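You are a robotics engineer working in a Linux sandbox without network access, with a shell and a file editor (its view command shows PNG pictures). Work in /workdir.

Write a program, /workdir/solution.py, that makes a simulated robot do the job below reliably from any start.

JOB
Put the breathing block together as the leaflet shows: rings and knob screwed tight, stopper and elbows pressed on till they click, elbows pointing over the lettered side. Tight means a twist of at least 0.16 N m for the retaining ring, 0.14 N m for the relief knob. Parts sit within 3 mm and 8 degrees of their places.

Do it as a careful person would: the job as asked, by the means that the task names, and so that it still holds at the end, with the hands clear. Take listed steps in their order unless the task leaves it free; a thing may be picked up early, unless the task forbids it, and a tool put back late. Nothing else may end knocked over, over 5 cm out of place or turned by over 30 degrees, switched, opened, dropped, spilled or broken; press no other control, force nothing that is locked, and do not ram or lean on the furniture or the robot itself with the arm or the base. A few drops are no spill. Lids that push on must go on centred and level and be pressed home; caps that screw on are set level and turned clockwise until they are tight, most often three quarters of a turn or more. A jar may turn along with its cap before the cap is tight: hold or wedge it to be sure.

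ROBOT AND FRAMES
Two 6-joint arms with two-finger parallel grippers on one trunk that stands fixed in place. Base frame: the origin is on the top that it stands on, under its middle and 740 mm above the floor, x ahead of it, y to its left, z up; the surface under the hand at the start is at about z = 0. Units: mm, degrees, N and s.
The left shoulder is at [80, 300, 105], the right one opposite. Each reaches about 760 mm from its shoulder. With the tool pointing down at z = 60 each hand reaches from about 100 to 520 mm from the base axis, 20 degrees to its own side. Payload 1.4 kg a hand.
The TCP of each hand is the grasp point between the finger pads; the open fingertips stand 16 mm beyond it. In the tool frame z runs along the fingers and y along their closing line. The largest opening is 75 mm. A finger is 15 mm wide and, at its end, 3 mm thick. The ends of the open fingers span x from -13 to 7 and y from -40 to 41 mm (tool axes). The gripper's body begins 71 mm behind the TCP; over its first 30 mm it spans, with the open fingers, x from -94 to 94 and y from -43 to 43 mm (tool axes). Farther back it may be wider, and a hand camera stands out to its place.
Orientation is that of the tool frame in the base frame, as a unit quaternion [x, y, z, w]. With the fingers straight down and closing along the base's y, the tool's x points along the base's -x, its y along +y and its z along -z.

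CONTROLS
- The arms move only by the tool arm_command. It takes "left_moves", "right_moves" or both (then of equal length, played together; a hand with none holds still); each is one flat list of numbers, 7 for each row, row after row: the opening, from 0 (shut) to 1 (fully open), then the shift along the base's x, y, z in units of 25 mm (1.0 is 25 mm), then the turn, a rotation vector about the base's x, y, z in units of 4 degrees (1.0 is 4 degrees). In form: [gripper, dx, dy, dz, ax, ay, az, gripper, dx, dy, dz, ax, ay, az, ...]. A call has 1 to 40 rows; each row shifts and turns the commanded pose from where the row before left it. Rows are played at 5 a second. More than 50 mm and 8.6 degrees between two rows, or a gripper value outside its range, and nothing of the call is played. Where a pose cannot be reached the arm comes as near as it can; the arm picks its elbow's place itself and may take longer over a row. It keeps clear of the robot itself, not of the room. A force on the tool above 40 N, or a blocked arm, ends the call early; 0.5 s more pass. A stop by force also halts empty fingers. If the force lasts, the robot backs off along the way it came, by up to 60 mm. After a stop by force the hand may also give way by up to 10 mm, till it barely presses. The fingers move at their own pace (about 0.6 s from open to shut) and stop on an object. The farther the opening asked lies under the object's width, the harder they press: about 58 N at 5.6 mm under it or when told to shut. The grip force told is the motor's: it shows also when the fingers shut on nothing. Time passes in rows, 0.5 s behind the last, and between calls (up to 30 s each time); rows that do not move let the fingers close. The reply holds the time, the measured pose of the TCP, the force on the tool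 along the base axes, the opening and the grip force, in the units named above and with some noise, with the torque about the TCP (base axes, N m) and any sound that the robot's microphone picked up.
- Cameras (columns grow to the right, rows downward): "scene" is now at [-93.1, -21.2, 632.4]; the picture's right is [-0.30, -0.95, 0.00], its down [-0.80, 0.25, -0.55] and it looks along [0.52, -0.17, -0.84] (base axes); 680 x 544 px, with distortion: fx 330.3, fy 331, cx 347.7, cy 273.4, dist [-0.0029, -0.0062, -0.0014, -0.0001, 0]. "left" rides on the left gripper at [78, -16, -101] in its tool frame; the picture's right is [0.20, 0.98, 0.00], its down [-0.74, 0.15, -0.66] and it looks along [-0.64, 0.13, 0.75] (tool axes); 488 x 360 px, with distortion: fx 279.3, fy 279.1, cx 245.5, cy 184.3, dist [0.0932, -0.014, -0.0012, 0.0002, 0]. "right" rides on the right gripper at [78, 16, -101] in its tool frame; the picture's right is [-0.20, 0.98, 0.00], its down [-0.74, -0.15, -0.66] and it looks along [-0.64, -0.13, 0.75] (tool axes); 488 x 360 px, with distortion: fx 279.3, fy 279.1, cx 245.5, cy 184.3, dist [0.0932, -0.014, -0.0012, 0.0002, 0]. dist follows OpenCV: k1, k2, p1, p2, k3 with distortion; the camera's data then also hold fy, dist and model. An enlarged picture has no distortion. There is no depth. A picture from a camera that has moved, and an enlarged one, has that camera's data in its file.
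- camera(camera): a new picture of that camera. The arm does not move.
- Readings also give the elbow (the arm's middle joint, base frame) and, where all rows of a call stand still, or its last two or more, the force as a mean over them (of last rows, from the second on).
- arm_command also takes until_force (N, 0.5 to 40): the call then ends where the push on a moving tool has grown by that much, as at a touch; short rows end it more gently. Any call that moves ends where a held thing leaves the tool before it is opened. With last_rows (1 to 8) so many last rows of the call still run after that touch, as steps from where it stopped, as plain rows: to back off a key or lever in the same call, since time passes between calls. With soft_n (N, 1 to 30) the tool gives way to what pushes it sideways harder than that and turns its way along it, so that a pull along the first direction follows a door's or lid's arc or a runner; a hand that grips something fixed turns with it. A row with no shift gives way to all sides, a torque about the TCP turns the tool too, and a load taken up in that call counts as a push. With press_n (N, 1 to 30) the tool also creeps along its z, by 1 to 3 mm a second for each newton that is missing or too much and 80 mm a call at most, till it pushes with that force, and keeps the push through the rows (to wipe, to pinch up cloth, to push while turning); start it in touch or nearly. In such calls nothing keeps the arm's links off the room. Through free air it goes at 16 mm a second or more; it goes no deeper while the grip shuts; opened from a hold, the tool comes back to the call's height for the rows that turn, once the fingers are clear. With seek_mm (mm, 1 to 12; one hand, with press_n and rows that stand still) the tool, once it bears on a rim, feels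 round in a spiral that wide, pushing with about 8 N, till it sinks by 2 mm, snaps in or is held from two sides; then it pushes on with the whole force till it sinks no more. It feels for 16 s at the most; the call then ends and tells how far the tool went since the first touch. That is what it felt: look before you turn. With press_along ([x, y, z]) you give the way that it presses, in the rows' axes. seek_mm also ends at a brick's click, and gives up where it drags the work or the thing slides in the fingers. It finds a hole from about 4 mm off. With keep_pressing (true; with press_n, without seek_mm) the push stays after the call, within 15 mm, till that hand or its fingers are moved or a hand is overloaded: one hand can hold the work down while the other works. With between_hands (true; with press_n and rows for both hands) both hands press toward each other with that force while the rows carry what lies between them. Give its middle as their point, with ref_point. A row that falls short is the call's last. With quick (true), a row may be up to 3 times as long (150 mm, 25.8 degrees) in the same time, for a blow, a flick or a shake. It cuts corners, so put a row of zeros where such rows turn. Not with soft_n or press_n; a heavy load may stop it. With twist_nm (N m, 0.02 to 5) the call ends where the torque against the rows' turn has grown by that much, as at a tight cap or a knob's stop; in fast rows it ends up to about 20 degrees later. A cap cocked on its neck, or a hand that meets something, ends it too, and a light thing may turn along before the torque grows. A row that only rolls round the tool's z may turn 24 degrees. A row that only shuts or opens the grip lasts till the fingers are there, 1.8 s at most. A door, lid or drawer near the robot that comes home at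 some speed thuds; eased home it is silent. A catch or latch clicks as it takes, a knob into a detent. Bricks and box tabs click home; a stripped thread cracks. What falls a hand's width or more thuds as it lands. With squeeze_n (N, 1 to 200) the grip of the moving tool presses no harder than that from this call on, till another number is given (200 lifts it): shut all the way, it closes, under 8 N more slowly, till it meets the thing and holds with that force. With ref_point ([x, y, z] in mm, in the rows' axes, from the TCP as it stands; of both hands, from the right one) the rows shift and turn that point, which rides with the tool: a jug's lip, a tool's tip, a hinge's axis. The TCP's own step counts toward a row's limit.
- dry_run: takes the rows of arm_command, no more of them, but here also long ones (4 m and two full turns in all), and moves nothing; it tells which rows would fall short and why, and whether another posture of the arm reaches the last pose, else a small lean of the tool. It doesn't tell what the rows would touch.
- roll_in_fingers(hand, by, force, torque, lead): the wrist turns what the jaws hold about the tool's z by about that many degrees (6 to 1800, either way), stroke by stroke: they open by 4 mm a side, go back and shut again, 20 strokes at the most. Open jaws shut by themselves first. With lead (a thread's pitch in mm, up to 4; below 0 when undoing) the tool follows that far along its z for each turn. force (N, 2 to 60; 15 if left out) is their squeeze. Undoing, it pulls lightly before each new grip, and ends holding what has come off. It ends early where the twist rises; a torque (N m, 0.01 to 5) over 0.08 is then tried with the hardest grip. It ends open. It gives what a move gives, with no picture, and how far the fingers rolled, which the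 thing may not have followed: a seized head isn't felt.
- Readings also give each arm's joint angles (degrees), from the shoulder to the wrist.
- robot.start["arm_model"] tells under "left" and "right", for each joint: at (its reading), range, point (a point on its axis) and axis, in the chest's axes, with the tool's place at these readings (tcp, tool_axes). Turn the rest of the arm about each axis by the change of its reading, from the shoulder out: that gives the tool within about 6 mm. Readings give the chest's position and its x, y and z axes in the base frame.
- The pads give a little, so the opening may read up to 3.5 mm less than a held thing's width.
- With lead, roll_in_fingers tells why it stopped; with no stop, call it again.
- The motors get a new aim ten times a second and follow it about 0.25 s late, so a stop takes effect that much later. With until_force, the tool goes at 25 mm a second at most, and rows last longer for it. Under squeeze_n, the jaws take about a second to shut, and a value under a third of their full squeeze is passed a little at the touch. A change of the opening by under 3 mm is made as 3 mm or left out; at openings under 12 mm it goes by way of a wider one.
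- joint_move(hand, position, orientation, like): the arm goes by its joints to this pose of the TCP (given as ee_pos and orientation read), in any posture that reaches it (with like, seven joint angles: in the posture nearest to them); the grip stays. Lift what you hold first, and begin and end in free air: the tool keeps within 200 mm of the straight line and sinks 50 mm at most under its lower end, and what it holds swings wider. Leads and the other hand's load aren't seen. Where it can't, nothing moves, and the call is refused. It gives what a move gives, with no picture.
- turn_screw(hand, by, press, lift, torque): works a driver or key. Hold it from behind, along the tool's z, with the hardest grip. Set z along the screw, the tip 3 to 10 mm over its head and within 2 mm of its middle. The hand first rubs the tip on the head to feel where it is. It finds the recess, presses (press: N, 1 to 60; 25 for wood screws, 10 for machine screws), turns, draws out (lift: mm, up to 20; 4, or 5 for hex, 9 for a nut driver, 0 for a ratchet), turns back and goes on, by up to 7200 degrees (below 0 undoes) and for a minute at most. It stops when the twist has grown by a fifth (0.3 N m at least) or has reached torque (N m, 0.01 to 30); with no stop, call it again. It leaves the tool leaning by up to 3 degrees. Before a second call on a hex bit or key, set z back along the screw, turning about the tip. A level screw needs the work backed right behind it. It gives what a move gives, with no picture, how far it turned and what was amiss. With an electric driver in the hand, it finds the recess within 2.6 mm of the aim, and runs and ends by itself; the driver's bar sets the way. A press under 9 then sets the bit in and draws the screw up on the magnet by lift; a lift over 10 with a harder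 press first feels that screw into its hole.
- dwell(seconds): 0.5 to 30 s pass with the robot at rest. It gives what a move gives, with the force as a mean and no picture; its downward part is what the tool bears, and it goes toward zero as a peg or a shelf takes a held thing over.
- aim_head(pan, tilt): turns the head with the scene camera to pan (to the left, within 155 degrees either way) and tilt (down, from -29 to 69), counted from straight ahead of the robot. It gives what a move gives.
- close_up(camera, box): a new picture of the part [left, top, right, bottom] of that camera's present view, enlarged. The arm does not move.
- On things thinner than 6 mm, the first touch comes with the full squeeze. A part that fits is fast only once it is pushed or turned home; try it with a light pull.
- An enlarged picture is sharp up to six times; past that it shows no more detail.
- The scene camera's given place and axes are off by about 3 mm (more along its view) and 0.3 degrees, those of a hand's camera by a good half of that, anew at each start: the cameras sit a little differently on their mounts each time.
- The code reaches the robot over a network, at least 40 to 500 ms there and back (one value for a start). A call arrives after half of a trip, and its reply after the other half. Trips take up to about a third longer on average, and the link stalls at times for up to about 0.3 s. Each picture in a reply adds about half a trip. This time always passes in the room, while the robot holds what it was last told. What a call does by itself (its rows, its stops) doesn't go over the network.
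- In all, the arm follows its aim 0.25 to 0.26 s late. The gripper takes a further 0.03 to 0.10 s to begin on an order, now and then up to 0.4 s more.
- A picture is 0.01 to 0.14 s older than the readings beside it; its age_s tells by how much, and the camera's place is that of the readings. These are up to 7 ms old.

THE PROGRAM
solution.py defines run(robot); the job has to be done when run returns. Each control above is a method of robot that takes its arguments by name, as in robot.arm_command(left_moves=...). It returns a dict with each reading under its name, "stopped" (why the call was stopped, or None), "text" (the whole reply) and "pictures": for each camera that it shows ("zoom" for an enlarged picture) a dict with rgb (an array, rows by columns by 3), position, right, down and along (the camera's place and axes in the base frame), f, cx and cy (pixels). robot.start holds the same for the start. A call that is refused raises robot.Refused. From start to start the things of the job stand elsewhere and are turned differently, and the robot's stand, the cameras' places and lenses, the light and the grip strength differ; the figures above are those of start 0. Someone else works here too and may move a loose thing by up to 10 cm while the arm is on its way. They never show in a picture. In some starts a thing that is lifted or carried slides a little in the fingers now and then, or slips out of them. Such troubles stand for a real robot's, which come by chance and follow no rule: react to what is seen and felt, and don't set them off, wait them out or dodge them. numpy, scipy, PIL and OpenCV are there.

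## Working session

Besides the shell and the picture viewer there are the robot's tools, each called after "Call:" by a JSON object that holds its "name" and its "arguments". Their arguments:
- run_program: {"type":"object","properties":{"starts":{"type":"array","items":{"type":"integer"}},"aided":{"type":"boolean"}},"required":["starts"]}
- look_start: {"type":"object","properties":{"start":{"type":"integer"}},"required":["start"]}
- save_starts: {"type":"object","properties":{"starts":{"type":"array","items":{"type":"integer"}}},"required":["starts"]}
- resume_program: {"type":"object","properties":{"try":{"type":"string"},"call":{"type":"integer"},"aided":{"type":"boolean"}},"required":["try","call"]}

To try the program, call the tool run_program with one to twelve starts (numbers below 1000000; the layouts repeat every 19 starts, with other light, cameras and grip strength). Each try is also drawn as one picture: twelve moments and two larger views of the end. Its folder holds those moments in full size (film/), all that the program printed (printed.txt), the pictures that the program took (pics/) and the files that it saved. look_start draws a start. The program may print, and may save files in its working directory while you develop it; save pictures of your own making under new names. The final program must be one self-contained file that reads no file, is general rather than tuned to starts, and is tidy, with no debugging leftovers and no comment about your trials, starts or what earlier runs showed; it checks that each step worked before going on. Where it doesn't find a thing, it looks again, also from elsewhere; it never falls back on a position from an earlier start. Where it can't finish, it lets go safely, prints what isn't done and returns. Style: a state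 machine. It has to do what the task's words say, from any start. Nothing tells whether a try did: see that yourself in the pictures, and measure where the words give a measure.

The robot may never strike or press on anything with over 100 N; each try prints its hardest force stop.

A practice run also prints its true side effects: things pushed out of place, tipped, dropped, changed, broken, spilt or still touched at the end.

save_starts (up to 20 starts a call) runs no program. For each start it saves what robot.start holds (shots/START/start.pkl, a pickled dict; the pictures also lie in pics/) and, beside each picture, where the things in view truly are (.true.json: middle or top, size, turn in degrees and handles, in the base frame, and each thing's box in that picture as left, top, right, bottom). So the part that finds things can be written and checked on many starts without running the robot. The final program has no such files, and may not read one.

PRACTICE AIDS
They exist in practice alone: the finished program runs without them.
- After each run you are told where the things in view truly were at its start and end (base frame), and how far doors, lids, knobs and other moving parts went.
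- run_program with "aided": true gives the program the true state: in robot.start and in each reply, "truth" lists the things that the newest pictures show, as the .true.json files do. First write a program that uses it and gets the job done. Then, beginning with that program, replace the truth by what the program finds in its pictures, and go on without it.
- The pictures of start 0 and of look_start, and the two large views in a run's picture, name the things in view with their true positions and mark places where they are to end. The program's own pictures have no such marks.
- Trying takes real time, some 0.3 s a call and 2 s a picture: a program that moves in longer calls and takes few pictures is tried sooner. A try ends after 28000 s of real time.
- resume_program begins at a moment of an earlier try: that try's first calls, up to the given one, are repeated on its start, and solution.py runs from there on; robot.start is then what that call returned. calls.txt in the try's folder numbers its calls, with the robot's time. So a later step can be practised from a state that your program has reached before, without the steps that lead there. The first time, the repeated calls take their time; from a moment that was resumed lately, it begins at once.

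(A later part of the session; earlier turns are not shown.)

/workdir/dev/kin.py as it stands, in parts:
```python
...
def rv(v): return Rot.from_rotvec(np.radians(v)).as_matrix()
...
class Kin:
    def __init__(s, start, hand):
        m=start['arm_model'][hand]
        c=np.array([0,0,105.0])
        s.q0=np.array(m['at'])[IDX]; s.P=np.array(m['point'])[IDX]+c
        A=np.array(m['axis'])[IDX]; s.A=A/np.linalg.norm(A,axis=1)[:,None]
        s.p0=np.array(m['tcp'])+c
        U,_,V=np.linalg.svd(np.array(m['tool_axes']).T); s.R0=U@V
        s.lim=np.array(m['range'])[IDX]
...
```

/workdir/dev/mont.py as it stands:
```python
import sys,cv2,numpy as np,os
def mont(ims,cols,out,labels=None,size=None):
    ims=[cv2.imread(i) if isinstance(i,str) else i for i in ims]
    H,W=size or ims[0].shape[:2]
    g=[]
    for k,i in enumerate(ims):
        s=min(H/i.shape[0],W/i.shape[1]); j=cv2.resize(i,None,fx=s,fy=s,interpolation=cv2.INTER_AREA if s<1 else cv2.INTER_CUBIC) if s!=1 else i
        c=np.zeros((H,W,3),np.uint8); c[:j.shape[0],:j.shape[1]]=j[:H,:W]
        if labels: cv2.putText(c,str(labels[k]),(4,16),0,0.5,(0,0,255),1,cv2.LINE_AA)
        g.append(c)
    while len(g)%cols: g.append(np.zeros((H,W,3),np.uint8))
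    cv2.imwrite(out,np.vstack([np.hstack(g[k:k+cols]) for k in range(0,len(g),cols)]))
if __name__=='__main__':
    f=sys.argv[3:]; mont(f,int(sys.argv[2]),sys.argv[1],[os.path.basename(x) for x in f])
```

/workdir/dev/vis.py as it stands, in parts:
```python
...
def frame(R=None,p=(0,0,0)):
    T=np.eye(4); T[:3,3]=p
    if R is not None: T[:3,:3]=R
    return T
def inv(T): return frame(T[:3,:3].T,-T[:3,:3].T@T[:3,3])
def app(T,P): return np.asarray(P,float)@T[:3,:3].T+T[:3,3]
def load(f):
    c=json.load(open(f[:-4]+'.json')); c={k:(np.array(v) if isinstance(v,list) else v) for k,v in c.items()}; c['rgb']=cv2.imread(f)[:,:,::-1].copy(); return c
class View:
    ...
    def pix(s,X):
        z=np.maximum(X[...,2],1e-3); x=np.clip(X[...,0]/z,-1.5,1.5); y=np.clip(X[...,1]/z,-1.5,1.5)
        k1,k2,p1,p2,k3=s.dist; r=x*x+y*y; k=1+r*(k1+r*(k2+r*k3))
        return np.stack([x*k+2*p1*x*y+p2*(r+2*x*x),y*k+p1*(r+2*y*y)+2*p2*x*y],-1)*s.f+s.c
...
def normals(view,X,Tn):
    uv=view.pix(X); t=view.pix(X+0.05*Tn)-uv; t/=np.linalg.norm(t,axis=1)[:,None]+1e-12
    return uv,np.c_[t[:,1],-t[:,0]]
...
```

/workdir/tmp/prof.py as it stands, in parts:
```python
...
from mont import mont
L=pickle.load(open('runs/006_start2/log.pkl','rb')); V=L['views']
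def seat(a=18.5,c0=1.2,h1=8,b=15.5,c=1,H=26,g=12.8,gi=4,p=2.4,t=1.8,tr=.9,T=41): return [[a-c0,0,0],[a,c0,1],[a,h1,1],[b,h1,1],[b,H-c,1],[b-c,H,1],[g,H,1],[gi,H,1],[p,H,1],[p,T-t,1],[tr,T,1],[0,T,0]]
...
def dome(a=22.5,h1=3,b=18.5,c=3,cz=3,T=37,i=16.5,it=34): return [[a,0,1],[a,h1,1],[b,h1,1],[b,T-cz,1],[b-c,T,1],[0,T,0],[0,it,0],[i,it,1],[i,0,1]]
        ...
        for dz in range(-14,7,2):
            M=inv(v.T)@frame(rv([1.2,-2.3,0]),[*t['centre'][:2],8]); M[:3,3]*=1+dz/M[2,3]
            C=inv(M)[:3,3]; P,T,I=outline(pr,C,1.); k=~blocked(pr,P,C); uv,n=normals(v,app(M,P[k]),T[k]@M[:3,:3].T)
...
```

View /workdir/tmp/m.png

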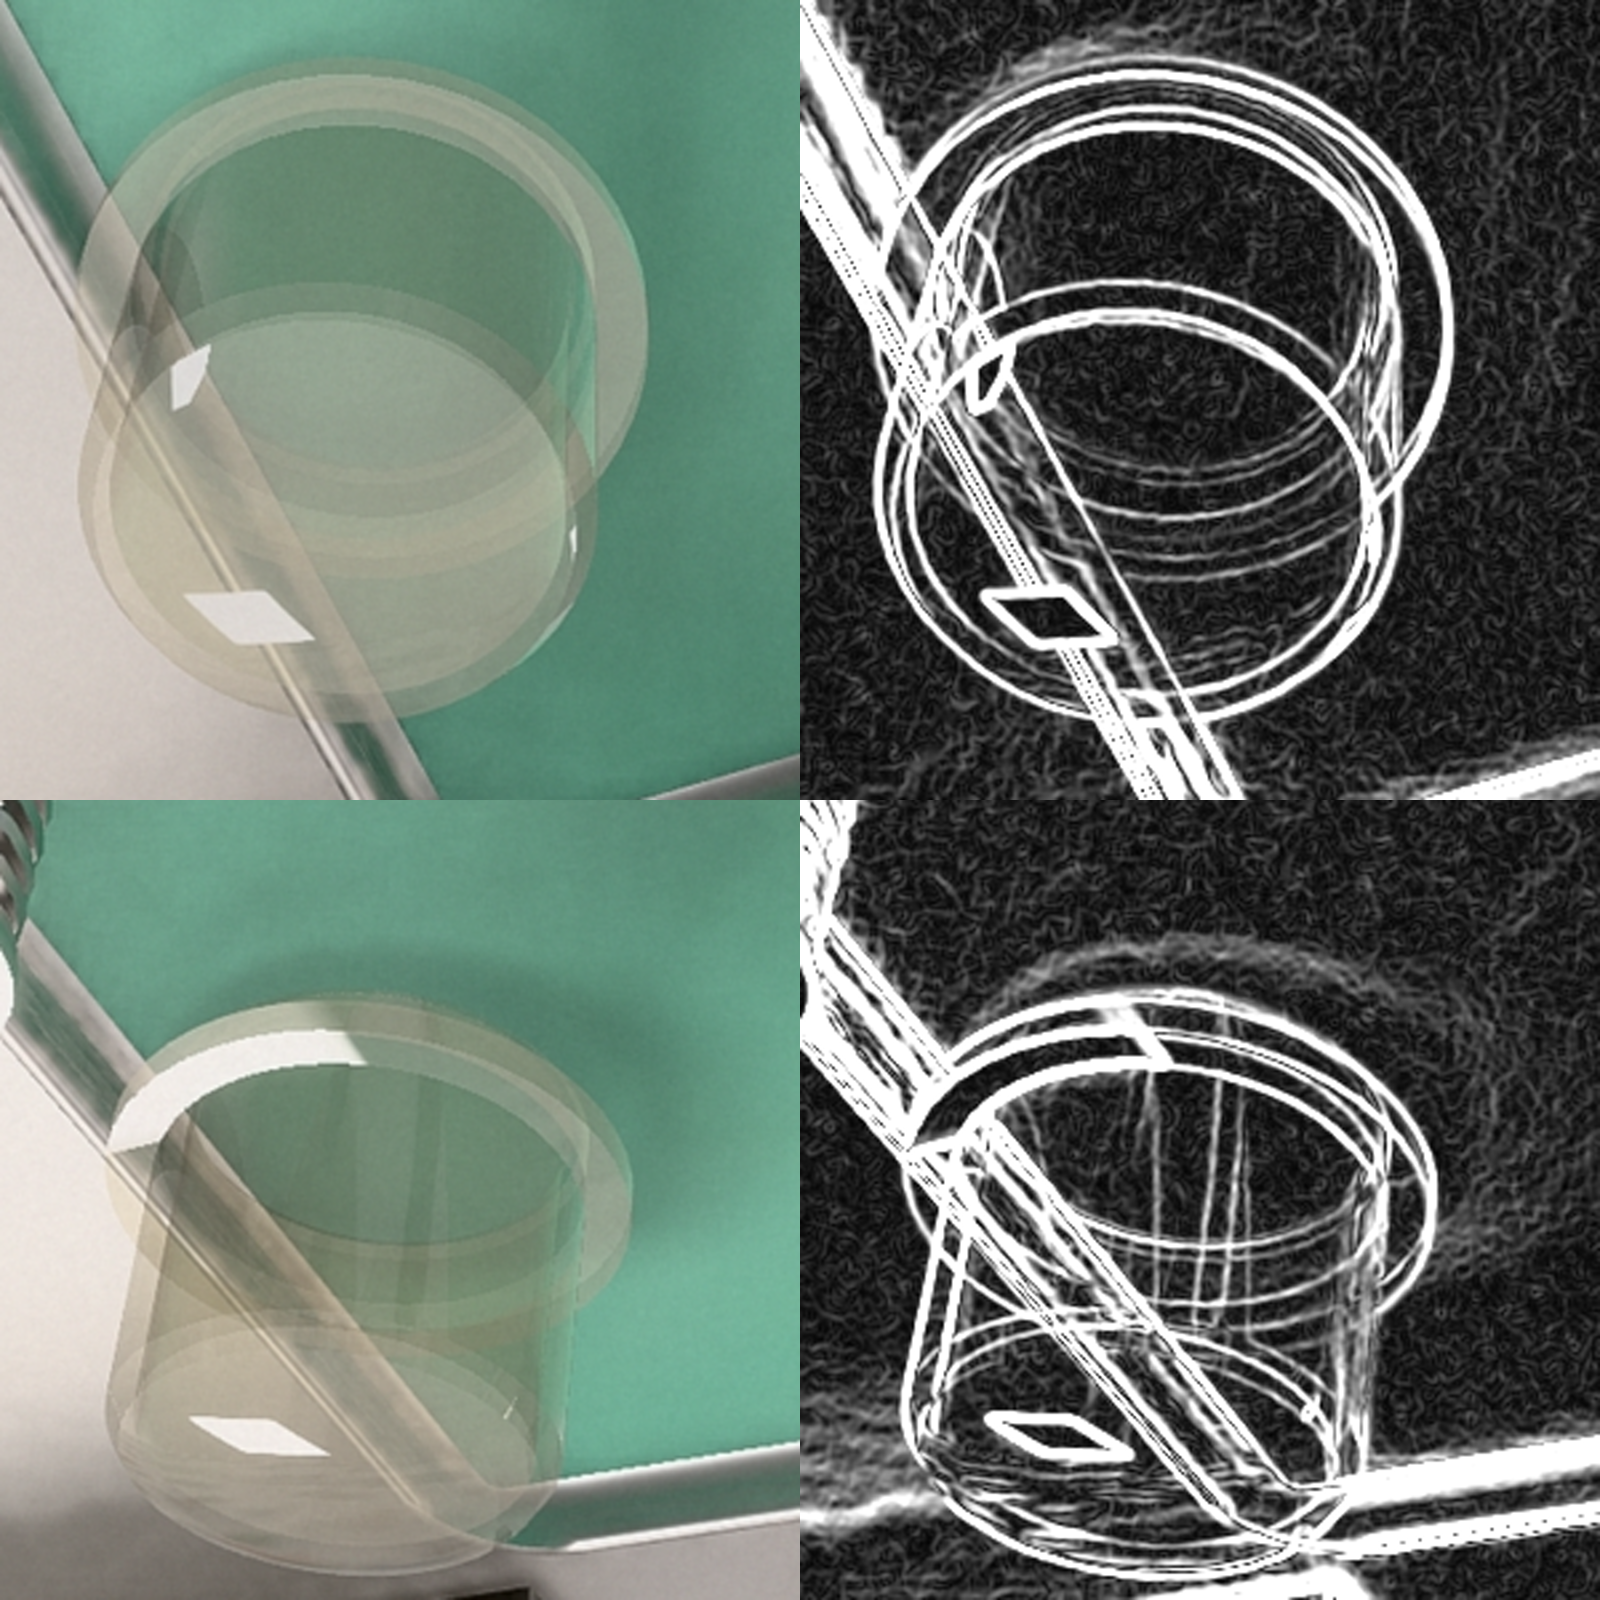

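```bash
cd /workdir; cat > tmp/dome.py <<'EOF'
import sys; sys.path.insert(0,'dev')
from ex import *
from vis import *
from mont import mont
from scipy.optimize import least_squares
L=pickle.load(open('runs/006_start2/log.pkl','rb')); V=L['views']
# pose from the top circle & flange, then accumulate edge strength over (r,z)
def px(p): return np.array(p)*(300/800)+[80,50]
pts={4:dict(f1=[(370,72),(648,330),(600,185),(500,100),(250,88),(150,160),(610,465),(380,578),(480,562)],t=[(320,313),(450,347),(540,425),(200,340),(130,395),(340,722),(480,685),(200,682),(95,490)]),
     5:dict(f1=[(330,229),(200,255),(108,345),(500,265),(632,410),(590,500)],t=[(310,522),(200,540),(450,545),(340,775),(200,742)])}
ims=[]
for i in (4,5):
    v=View(V[i][4],0.9); t=V[i][0]
    M0=inv(v.T)@frame(rv([.3,-3,0]),[t['centre'][0]+5,t['centre'][1]-9,14 if i==4 else 22])
    a=np.linspace(0,2*np.pi,720); circ=lambda r,z:np.c_[r*np.cos(a),r*np.sin(a),z+0*a]
    if i==4:
        def res(x):
            M=frame(None,x[:3])@M0; e=[]
            for k,(r,z) in (('f1',(22.5,x[3])),('t',(x[4],37))):
                uv=v.pix(app(M,circ(r,z))); e+=[np.linalg.norm(uv-px(p),axis=1).min() for p in pts[i][k]]
            return e
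        x=least_squares(res,[0,0,0,7,16.5]).x; print(x,np.round(res(x),1)); x4=x
    else:
        def res(x):
            M=frame(None,x[:3])@M0; e=[]
            for k,(r,z) in (('f1',(22.5,x4[3])),('t',(x4[4],37))):
                uv=v.pix(app(M,circ(r,z))); e+=[np.linalg.norm(uv-px(p),axis=1).min() for p in pts[i][k]]
            return e
        x=least_squares(res,[0,0,0]).x; print(x,np.round(res(x),1))
    M=frame(None,x[:3])@M0; print(app(v.T@M,[0,0,0])-[*t['centre'][:2],8])
    rs=np.arange(10,25,.1); zs=np.arange(-3,41,.1); S=np.zeros((len(zs),len(rs))); a=np.linspace(0,2*np.pi,120)
    for iz,z in enumerate(zs):
        P=np.stack([rs[:,None]*np.cos(a),rs[:,None]*np.sin(a),z+0*rs[:,None]*a],-1).reshape(-1,3); T=np.stack([-P[:,1],P[:,0],0*P[:,0]],1)/15
        uv,n=normals(v,app(M,P),T@M[:3,:3].T); uv=uv.astype(np.float32).reshape(len(rs),-1,2); n=n.reshape(len(rs),-1,2)
        gx=cv2.remap(v.gx,uv,None,1); gy=cv2.remap(v.gy,uv,None,1); gn=np.sqrt(((gx*n[...,:1]+gy*n[...,1:])**2).mean(-1)); gt=np.sqrt(((gy*n[...,:1]-gx*n[...,1:])**2).mean(-1))
        g=np.maximum(gn-gt-.2,0); S[iz]=(g/(g+1)).mean(1)
    from scipy.ndimage import maximum_filter
    pk=np.argwhere((S==maximum_filter(S,11))&(S>.22)); print([(round(rs[b],1),round(zs[a],1),round(S[a,b],2)) for a,b in pk.tolist()].__repr__().replace('np.float64',''))
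    ims.append(cv2.cvtColor(cv2.resize((S[::-1]/S.max()*255).astype(np.uint8),None,fx=2,fy=2),cv2.COLOR_GRAY2BGR))
mont(ims,2,'tmp/m.png')
EOF
python3 tmp/dome.py
```

```text
[ 1.55 -4.89 -1.46 11.41 17.21] [0.7 1.7 1.4 3.1 0.2 4.2 0.5 1.  1.  1.3 0.6 2.  1.3 0.9 0.8 1.3 1.  1.2]
[ 1.03 -6.15  3.86]
[((16.0), (-2.6), (0.35)), ((13.4), (-2.1), (0.27)), ((17.8), (-1.8), (0.4)), ((20.2), (-1.4), (0.33)), ((13.8), (-1.3), (0.26)), ((14.9), (-1.0), (0.29)), ((24.7), (-0.9), (0.23)), ((17.3), (-0.1), (0.44)), ((14.6), (0.1), (0.34)), ((18.9), (0.8), (0.42)), ((13.6), (1.1), (0.23)), ((23.1), (1.8), (0.28)), ((19.5), (2.0), (0.42)), ((17.9), (2.2), (0.49)), ((18.1), (4.1), (0.46)), ((19.4), (4.4), (0.32)), ((16.7), (4.5), (0.54)), ((15.4), (4.9), (0.46)), ((21.1), (4.9), (0.49)), ((15.7), (5.7), (0.47)), ((17.1), (5.7), (0.59)), ((20.2), (6.0), (0.45)), ((17.8), (7.1), (0.5)), ((21.0), (7.9), (0.42)), ((22.4), (8.6), (0.62)), ((13.8), (8.8), (0.23)), ((18.4), (8.8), (0.64)), ((15.0), (8.9), (0.27)), ((21.8), (9.5), (0.6)), ((17.7), (9.9), (0.63)), ((18.4), (11.5), (0.62)), ((22.5), (11.5), (0.7)), ((16.5), (11.6), (0.32)), ((17.5), (13.4), (0.31)), ((19.2), (13.5), (0.52)), ((15.2), (13.6), (0.31)), ((20.9), (14.2), (0.44)), ((23.6), (14.5), (0.35)), ((16.1), (15.3), (0.23)), ((20.1), (15.3), (0.48)), ((13.6), (15.9), (0.25)), ((15.2), (16.0), (0.23)), ((24.5), (16.4), (0.31)), ((15.8), (16.6), (0.23)), ((18.9), (16.9), (0.37)), ((14.9), (17.1), (0.23)), ((21.1), (17.2), (0.4)), ((22.5), (17.4), (0.28)), ((24.9), (18.1), (0.26)), ((23.2), (18.8), (0.25)), ((15.3), (18.9), (0.28)), ((17.3), (19.0), (0.32)), ((11.3), (19.3), (0.29)), ((18.6), (19.3), (0.28)), ((16.7), (19.8), (0.32)), ((22.4), (19.9), (0.32)), ((10.5), (20.5), (0.35)), ((13.9), (20.9), (0.27)), ((24.3), (21.0),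 (0.27)), ((19.3), (21.3), (0.24)), ((23.2), (21.5), (0.33)), ((18.4), (21.7), (0.23)), ((11.5), (21.8), (0.33)), ((17.2), (21.9), (0.23)), ((15.0), (22.2), (0.28)), ((23.5), (22.2), (0.32)), ((15.9), (22.7), (0.23)), ((17.3), (22.9), (0.22)), ((18.6), (23.3), (0.24)), ((12.1), (23.4), (0.31)), ((10.1), (23.8), (0.33)), ((15.3), (24.2), (0.23)), ((16.3), (24.3), (0.23)), ((24.5), (24.4), (0.29)), ((19.0), (24.5), (0.22)), ((16.2), (25.0), (0.23)), ((10.9), (25.1), (0.31)), ((13.4), (25.2), (0.38)), ((14.2), (26.8), (0.36)), ((19.0), (26.9), (0.26)), ((12.0), (27.0), (0.4)), ((18.8), (28.5), (0.3)), ((15.3), (28.6), (0.26)), ((13.3), (29.1), (0.42)), ((16.4), (30.4), (0.38)), ((16.8), (31.2), (0.41)), ((18.7), (31.6), (0.35)), ((17.7), (33.0), (0.49)), ((16.3), (34.8), (0.74)), ((18.6), (34.9), (0.64)), ((17.0), (37.3), (0.72))]
[ 1.96 -3.02 -2.91] [1.9 3.5 0.2 1.4 1.8 0.1 6.1 2.3 9.8 5.7 7.2]
[ 1.79 -6.   12.54]
[((24.8), (-1.4), (0.23)), ((12.8), (-0.6), (0.25)), ((18.8), (0.5), (0.28)), ((21.7), (0.9), (0.25)), ((15.1), (1.4), (0.31)), ((19.7), (1.5), (0.33)), ((20.1), (3.3), (0.28)), ((12.4), (3.4), (0.23)), ((17.1), (4.0), (0.6)), ((13.4), (4.2), (0.27)), ((18.5), (4.7), (0.49)), ((24.5), (5.1), (0.31)), ((10.8), (5.5), (0.24)), ((15.2), (5.6), (0.57)), ((22.7), (5.6), (0.28)), ((23.3), (6.2), (0.27)), ((24.9), (6.2), (0.28)), ((16.2), (6.3), (0.5)), ((13.1), (7.2), (0.5)), ((21.2), (7.4), (0.58)), ((17.9), (7.7), (0.4)), ((13.8), (7.9), (0.47)), ((19.2), (8.8), (0.5)), ((22.2), (8.8), (0.62)), ((10.4), (9.0), (0.22)), ((15.6), (9.2), (0.45)), ((11.5), (9.7), (0.24)), ((16.9), (10.4), (0.61)), ((21.2), (10.5), (0.57)), ((22.2), (11.6), (0.57)), ((18.4), (12.0), (0.67)), ((22.8), (12.3), (0.57)), ((16.7), (14.1), (0.33)), ((21.0), (14.4), (0.43)), ((15.0), (14.7), (0.27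)), ((10.0), (15.2), (0.29)), ((16.3), (15.3), (0.28)), ((18.9), (15.7), (0.26)), ((13.9), (16.1), (0.24)), ((15.4), (17.0), (0.22)), ((12.4), (17.1), (0.23)), ((16.4), (17.3), (0.23)), ((10.3), (22.9), (0.22)), ((16.0), (26.3), (0.28)), ((16.5), (27.7), (0.29)), ((18.3), (27.9), (0.29)), ((16.3), (29.1), (0.32)), ((18.7), (29.6), (0.23)), ((10.8), (29.8), (0.23)), ((10.0), (30.4), (0.23)), ((13.4), (31.7), (0.31)), ((11.9), (32.0), (0.34)), ((23.1), (32.0), (0.25)), ((22.3), (32.5), (0.24)), ((15.2), (32.8), (0.28)), ((18.8), (33.0), (0.31)), ((24.8), (33.0), (0.23)), ((13.7), (33.2), (0.29)), ((11.4), (33.5), (0.22)), ((16.4), (33.6), (0.4)), ((24.9), (34.2), (0.23)), ((24.0), (34.8), (0.23)), ((18.1), (34.9), (0.51)), ((23.2), (35.0), (0.25)), ((10.0), (35.3), (0.26)), ((16.4), (35.5), (0.54)), ((21.6), (35.8), (0.25)), ((15.7), (36.3), (0.48)), ((18.1), (36.5), (0.51)), ((10.8), (36.7), (0.23)), ((20.1), (36.7), (0.36)), ((19.2), (37.3), (0.44)), ((24.0), (37.4), (0.22)), ((21.3), (37.5), (0.25)), ((17.5), (38.0), (0.5)), ((20.9), (38.3), (0.3)), ((11.9), (38.5), (0.35)), ((10.6), (39.2), (0.35)), ((18.5), (39.4), (0.26)), ((15.2), (39.6), (0.42)), ((19.9), (39.6), (0.3)), ((11.2), (40.1), (0.3)), ((19.1), (40.3), (0.28)), ((13.6), (40.6), (0.47)), ((18.2), (40.6), (0.25)), ((10.2), (40.9), (0.27)), ((16.0), (40.9), (0.22))]
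```

View /workdir/tmp/m.png

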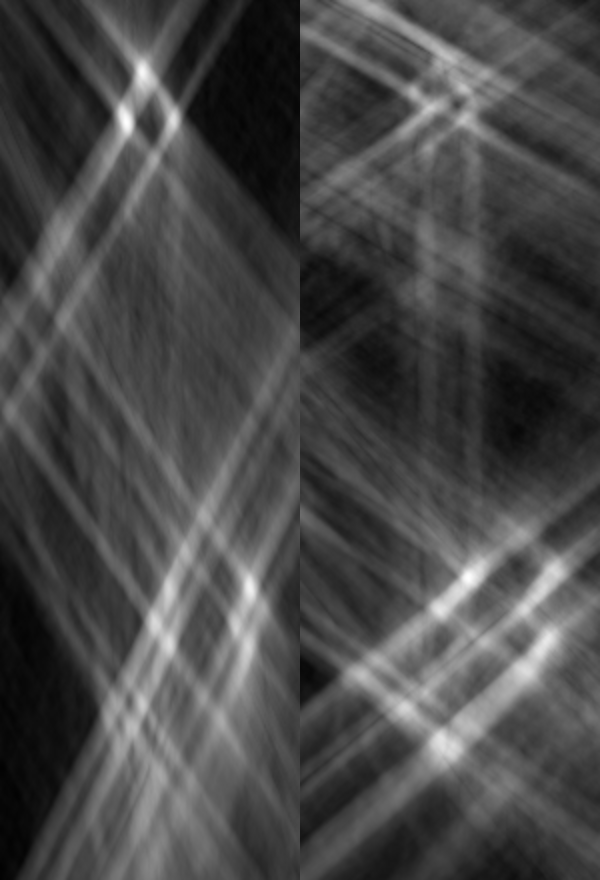

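```bash
cd /workdir; python3 - <<'EOF'
s=open('tmp/prof.py').read()
import re
s=re.sub(r"def dome.*","def dome(a=22.5,h0=8,h1=11,b=18.4,c=1.5,cz=2.3,T=37,i=16.3,it=34.6,s=18.4,sc=1,i0=16.3): return [[s-sc,0,1],[s,sc,1],[s,h0,1],[a,h0,1],[a,h1,1],[b,h1,1],[b,T-cz,1],[b-c,T,1],[0,T,0],[0,it,0],[i,it,1],[i0,0,1]]",s)
s=re.sub(r"def seat.*","def seat(a=18.5,h1=8,b=15.7,c=1.2,H=26.2,g=12.6,gi=4,p=2.3,t=1.5,tr=.9,T=41,c0=1.4): return [[a-c0,0,0],[a,c0,1],[a,h1,1],[b,h1,1],[b,H-c,1],[b-c,H,1],[g,H,1],[gi,H,1],[p,H,1],[p,T-t,1],[tr,T,1],[0,T,0]]",s)
s=s.replace("rv([1.2,-2.3,0])","rv([-.3,-3.3,0])")
open('tmp/prof.py','w').write(s)
EOF
python3 tmp/prof.py seat dome stopper poppet disc
```

```text
seat {'a': 18.5, 'h1': 6.97, 'b': 15.67, 'c': 1.21, 'H': 25.37, 'g': 12.56, 'gi': 3.97, 'p': 2.27, 't': 2.23, 'tr': 0.91, 'T': 41.0, 'c0': 0.09} [np.float32(0.62), np.float32(0.43)]
     [ 2.04 -9.15  5.79] [-4.43  1.22 57.12]
     [ 3.53 -8.37 14.63] [-3.04  1.12 57.21]
disc {'a': 13.5, 'h1': 1.91, 'b': 5.7, 'T': 12.0, 'i': 2.78, 'c': 0.3} [np.float32(0.59), np.float32(0.67)]
     [2.31 3.49 4.33] [-3.08 -2.28 57.17]
     [ 2.71  3.95 12.53] [-3.3  -1.73 57.18]
dome {'a': 22.53, 'h0': 8.46, 'h1': 10.4, 'b': 18.56, 'c': 1.53, 'cz': 2.38, 'T': 36.98, 'i': 16.25, 'it': 34.45, 's': 18.11, 'sc': 0.32, 'i0': 16.99} [np.float32(0.3), np.float32(0.2)]
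     [ 2.05 -6.98  3.4 ] [-3.87  0.41 57.17]
     [ 7.02 -9.04 11.22] [-2.79  0.19 57.23]
poppet {'a': 10.56, 'h1': 2.97, 'b': 6.2, 'c': 1.47, 'T': 31.98} [np.float32(0.5), np.float32(0.59)]
     [4.64 1.44 1.49] [-3.98 -1.68 57.14]
     [ 9.12  2.3  10.35] [-4.65 -0.88 57.1 ]
stopper {'p': 7.37, 'h1': 9.39, 'a': 12.59, 'c': 1.44, 'T': 21.01} [np.float32(0.49), np.float32(0.56)]
     [-4.46  1.52  6.54] [-0.73  0.52 57.29]
     [-3.92  3.44  7.77] [-0.89  1.64 57.27]
```

View /workdir/tmp/m.png

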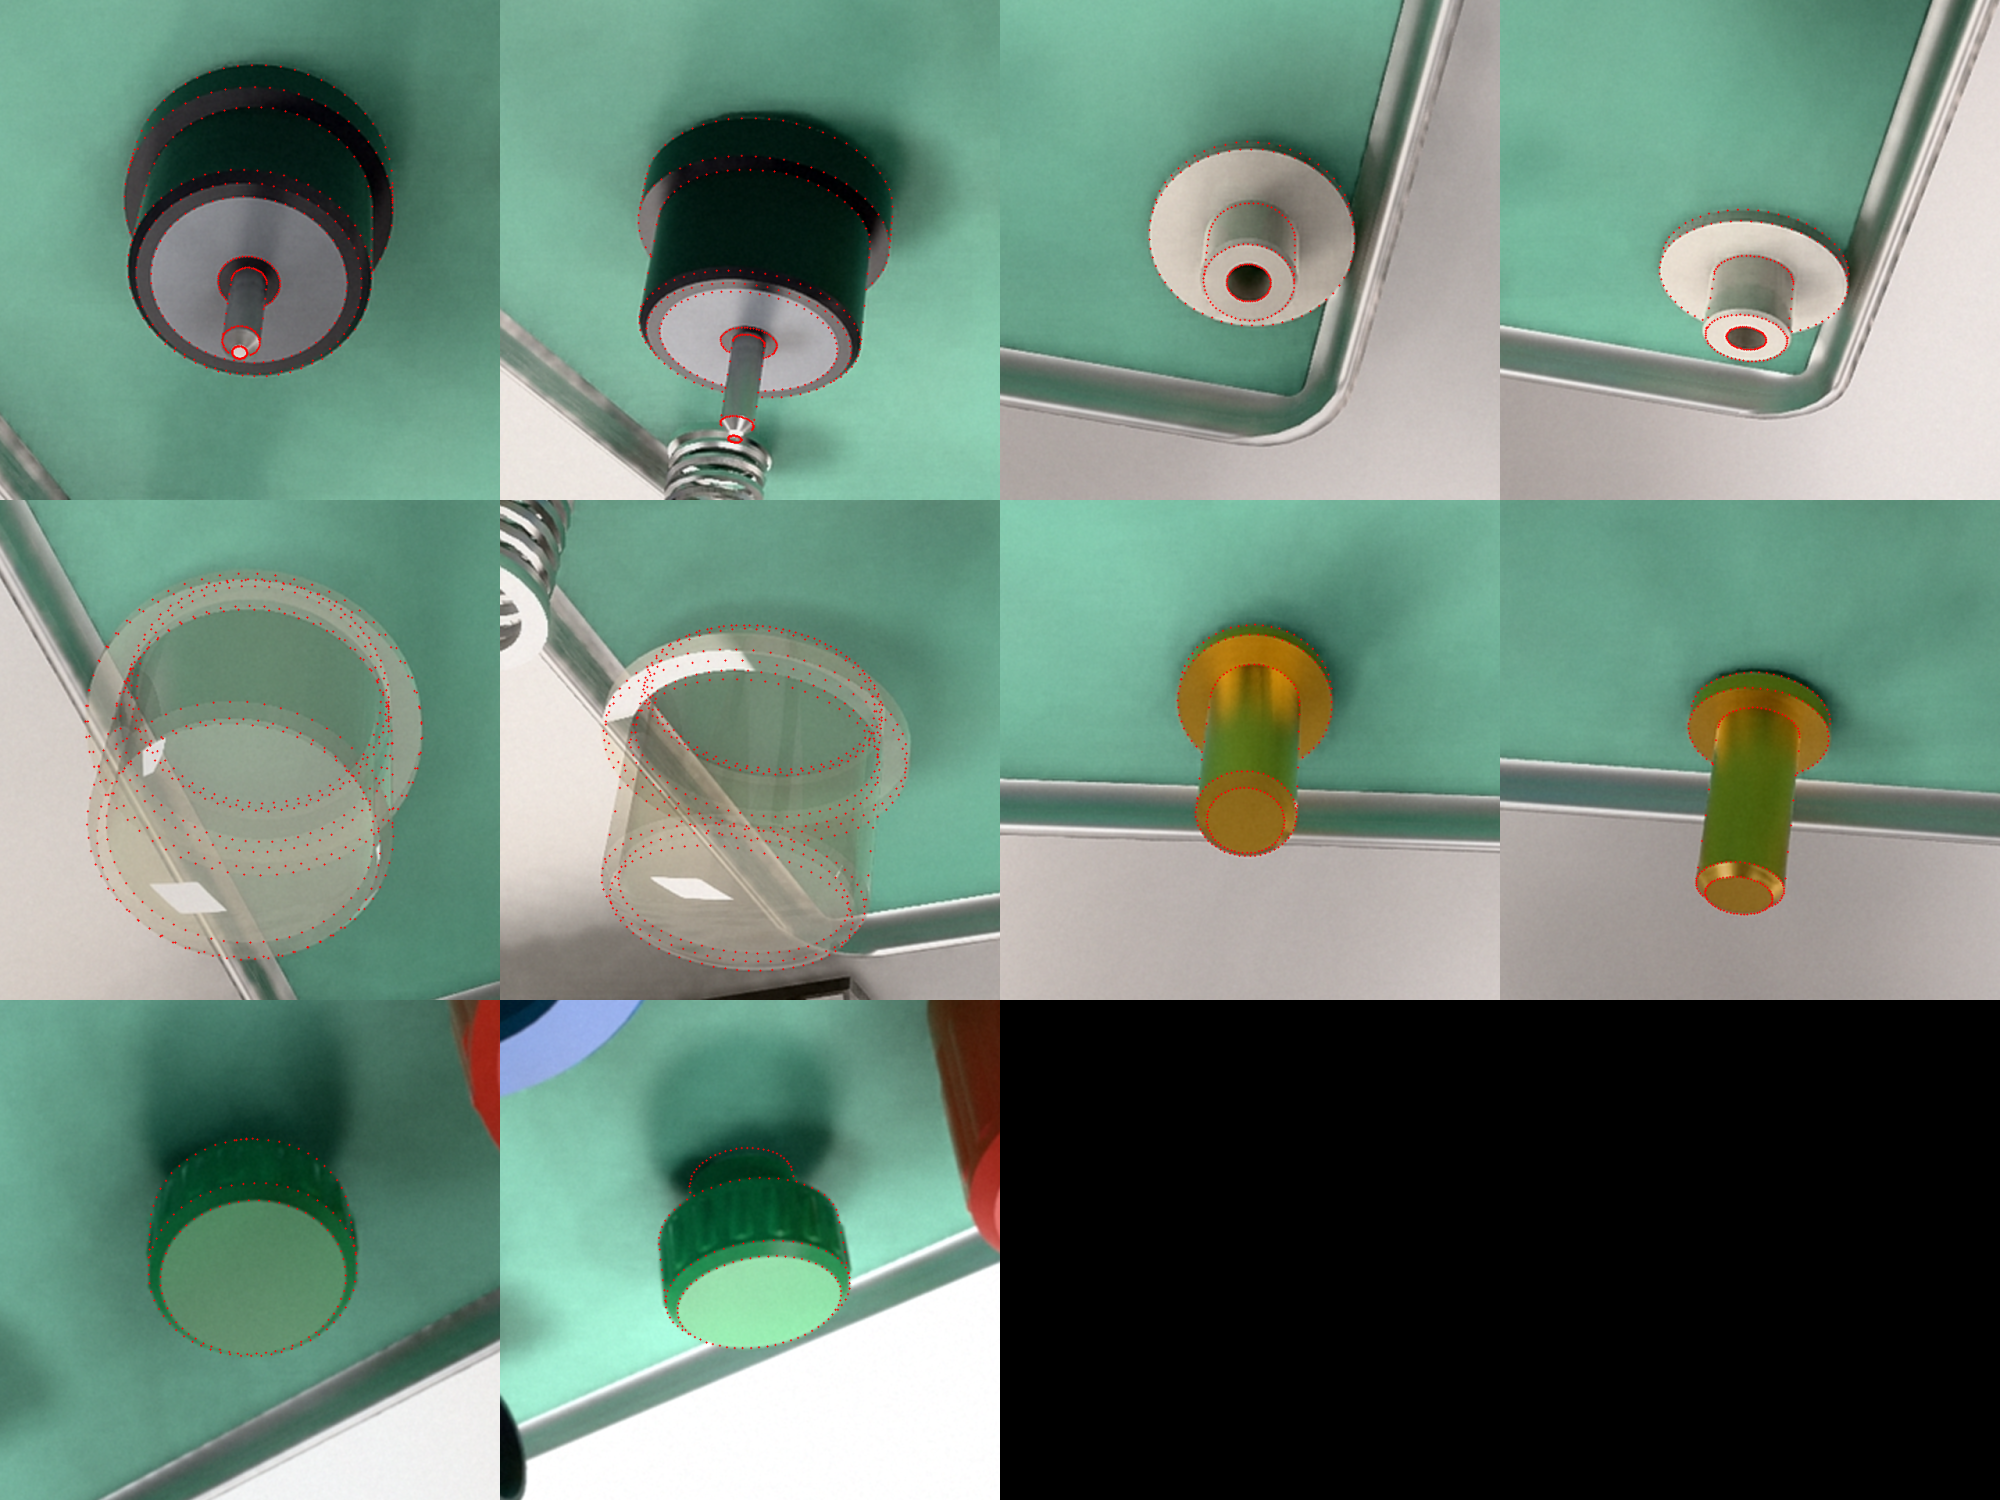

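```bash
cd /workdir; cat > tmp/map.py <<'EOF'
import sys; sys.path.insert(0,'dev')
from ex import *
from vis import *
from mont import mont
import glob
ims=[]
col={'valve seat':(0,0,0),'valve disc':(160,160,160),'valve dome':(120,200,200),'flow sensor':(0,200,230),'relief poppet':(0,120,220),'relief spring':(200,0,200),'retaining ring':(220,80,0),'hose elbow':(100,100,100),'relief knob':(0,0,230),'port stopper':(0,160,0)}
ALL={}
for s in range(19):
    T={}
    for f in glob.glob(f'shots/{s}/pics/*.true.json'):
        d=json.load(open(f)); d=d if isinstance(d,list) else d.get('things',d)
        for t in d: T[(t['name'],tuple(t['centre']))]=t
    ALL[s]=list(T.values())
    im=np.full((330,480,3),255,np.uint8); k=.3
    px=lambda x,y:(int(240-y*k),int(300-x*k))
    for y in (300,-300):
        cv2.circle(im,px(60,y),int(440*k),(220,220,220),1); cv2.circle(im,px(60,y),8,(0,0,0),-1)
    for t in T.values():
        c=t['centre']; z=t['size']
        if t['name'] in col: cv2.circle(im,px(*c[:2]),int(max(z[:2])/2*k),col[t['name']],-1 if t['tilt']<5 else 1)
        else:
            P=np.array([[1,1,0],[1,-1,0],[-1,-1,0],[-1,1,0]])*np.array(z)/2@rv([0,0,t['yaw']]).T+c
            cv2.polylines(im,[np.array([px(*p[:2]) for p in P])],True,(0,0,0),1)
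    cv2.putText(im,str(s),(5,20),0,.6,(0,0,255),2); cv2.rectangle(im,(0,0),(479,329),(0,0,0),1); ims.append(im)
    print(s,[(t['name'][:9],t['centre'][:2],t['yaw']) for t in T.values() if t['name'] not in col])
mont(ims,4,'tmp/m.png')
pickle.dump(ALL,open('tmp/truth.pkl','wb'))
S=pickle.load(open('shots/0/start.pkl','rb')); 
for h in ('left','right'): print(S['arm_model'][h])
EOF
python3 tmp/map.py; python3 dev/mont.py tmp/m2.png 4 runs/007_start4/pics/*zoom.png
```

```text
0 [('breathing', [303.0, -230.0], -180.0)]
1 [('breathing', [294.0, -121.0], 6.0)]
2 [('breathing', [352.0, -95.0], 139.0), ('block val', [341.0, 209.0], -86.0)]
3 [('breathing', [404.0, -125.0], -153.0)]
4 [('breathing', [314.0, -6.0], -6.0)]
5 [('breathing', [305.0, 20.0], -179.0)]
6 [('breathing', [292.0, -134.0], 24.0), ('block val', [372.0, 161.0], -108.0)]
7 [('breathing', [320.0, -245.0], 173.0)]
8 [('breathing', [308.0, -13.0], -55.0)]
9 [('breathing', [306.0, -48.0], -168.0)]
10 [('breathing', [316.0, -133.0], -91.0)]
11 [('breathing', [351.0, -42.0], -109.0), ('block val', [394.0, 281.0], -100.0)]
12 [('breathing', [284.0, -42.0], 131.0)]
13 [('breathing', [302.0, 4.0], 132.0)]
14 [('breathing', [318.0, -202.0], 130.0)]
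15 [('breathing', [287.0, -311.0], 163.0)]
16 [('breathing', [247.0, -217.0], -92.0), ('breathing', [529.0, -255.0], -102.0), ('block val', [338.0, 87.0], -109.0)]
17 [('breathing', [312.0, 73.0], -41.0), ('block val', [417.0, 358.0], -102.0)]
18 [('breathing', [335.0, -138.0], -78.0), ('block fit', [377.0, -431.0], -85.0)]
{'at': [0.24, 24.6, 0.01, 75.58, 79.41, 89.6, 0.71], 'range': [[-148.0, 173.0], [-88.0, 118.0], [0.0, 0.0], [2.0, 175.0], [-88.0, 88.0], [2.0, 178.0], [-118.0, 118.0]], 'point': [[60.0, 300.0, -40.9], [80.0, 299.9, 0.0], [80.0, 299.9, 0.0], [189.9, 299.4, 240.1], [441.6, 298.4, 255.8], [481.7, 298.2, 182.1], [442.4, 298.2, 146.6]], 'axis': [[0.0, 0.0, -1.0], [0.0042, 1.0, 0.0], [0.0, 0.0, 0.0], [0.0042, 1.0, 0.0], [0.0042, 1.0, 0.0], [1.0, -0.0042, 0.0072], [-0.0072, 0.0069, 1.0]], 'slides': [False, False, False, False, False, False, False], 'tcp': [399.4, 296.9, 15.2], 'tool_axes': [[-0.9999, -0.0082, -0.0071], [-0.0082, 0.9999, -0.007], [0.0072, -0.0069, -1.0]]}
{'at': [-54.65, 2.37, 0.0, 100.97, 77.25, 90.5, -54.12], 'range': [[-148.0, 173.0], [-88.0, 118.0], [0.0, 0.0], [2.0, 175.0], [-88.0, 88.0], [2.0, 178.0], [-118.0, 118.0]], 'point': [[60.0, -300.0, -40.9], [71.6, -316.3, 0.0], [71.6, -316.3, 0.0], [77.9, -325.2, 263.8], [223.8, -531.0, 265.6], [246.2, -562.6, 191.2], [222.9, -530.2, 156.3]], 'axis': [[0.0, 0.0, 1.0], [0.8157, 0.5785, 0.0], [0.0, 0.0, 0.0], [0.8157, 0.5785, 0.0], [0.8157, 0.5785, 0.0], [-0.5785, 0.8156, 0.0105], [-0.0132, 0.0035, -0.9999]], 'slides': [False, False, False, False, False, False, False], 'tcp': [177.2, -529.4, 25.9], 'tool_axes': [[-0.9999, 0.0093, 0.0132], [0.0093, 1.0, 0.0034], [-0.0132, 0.0035, -0.9999]]}
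```

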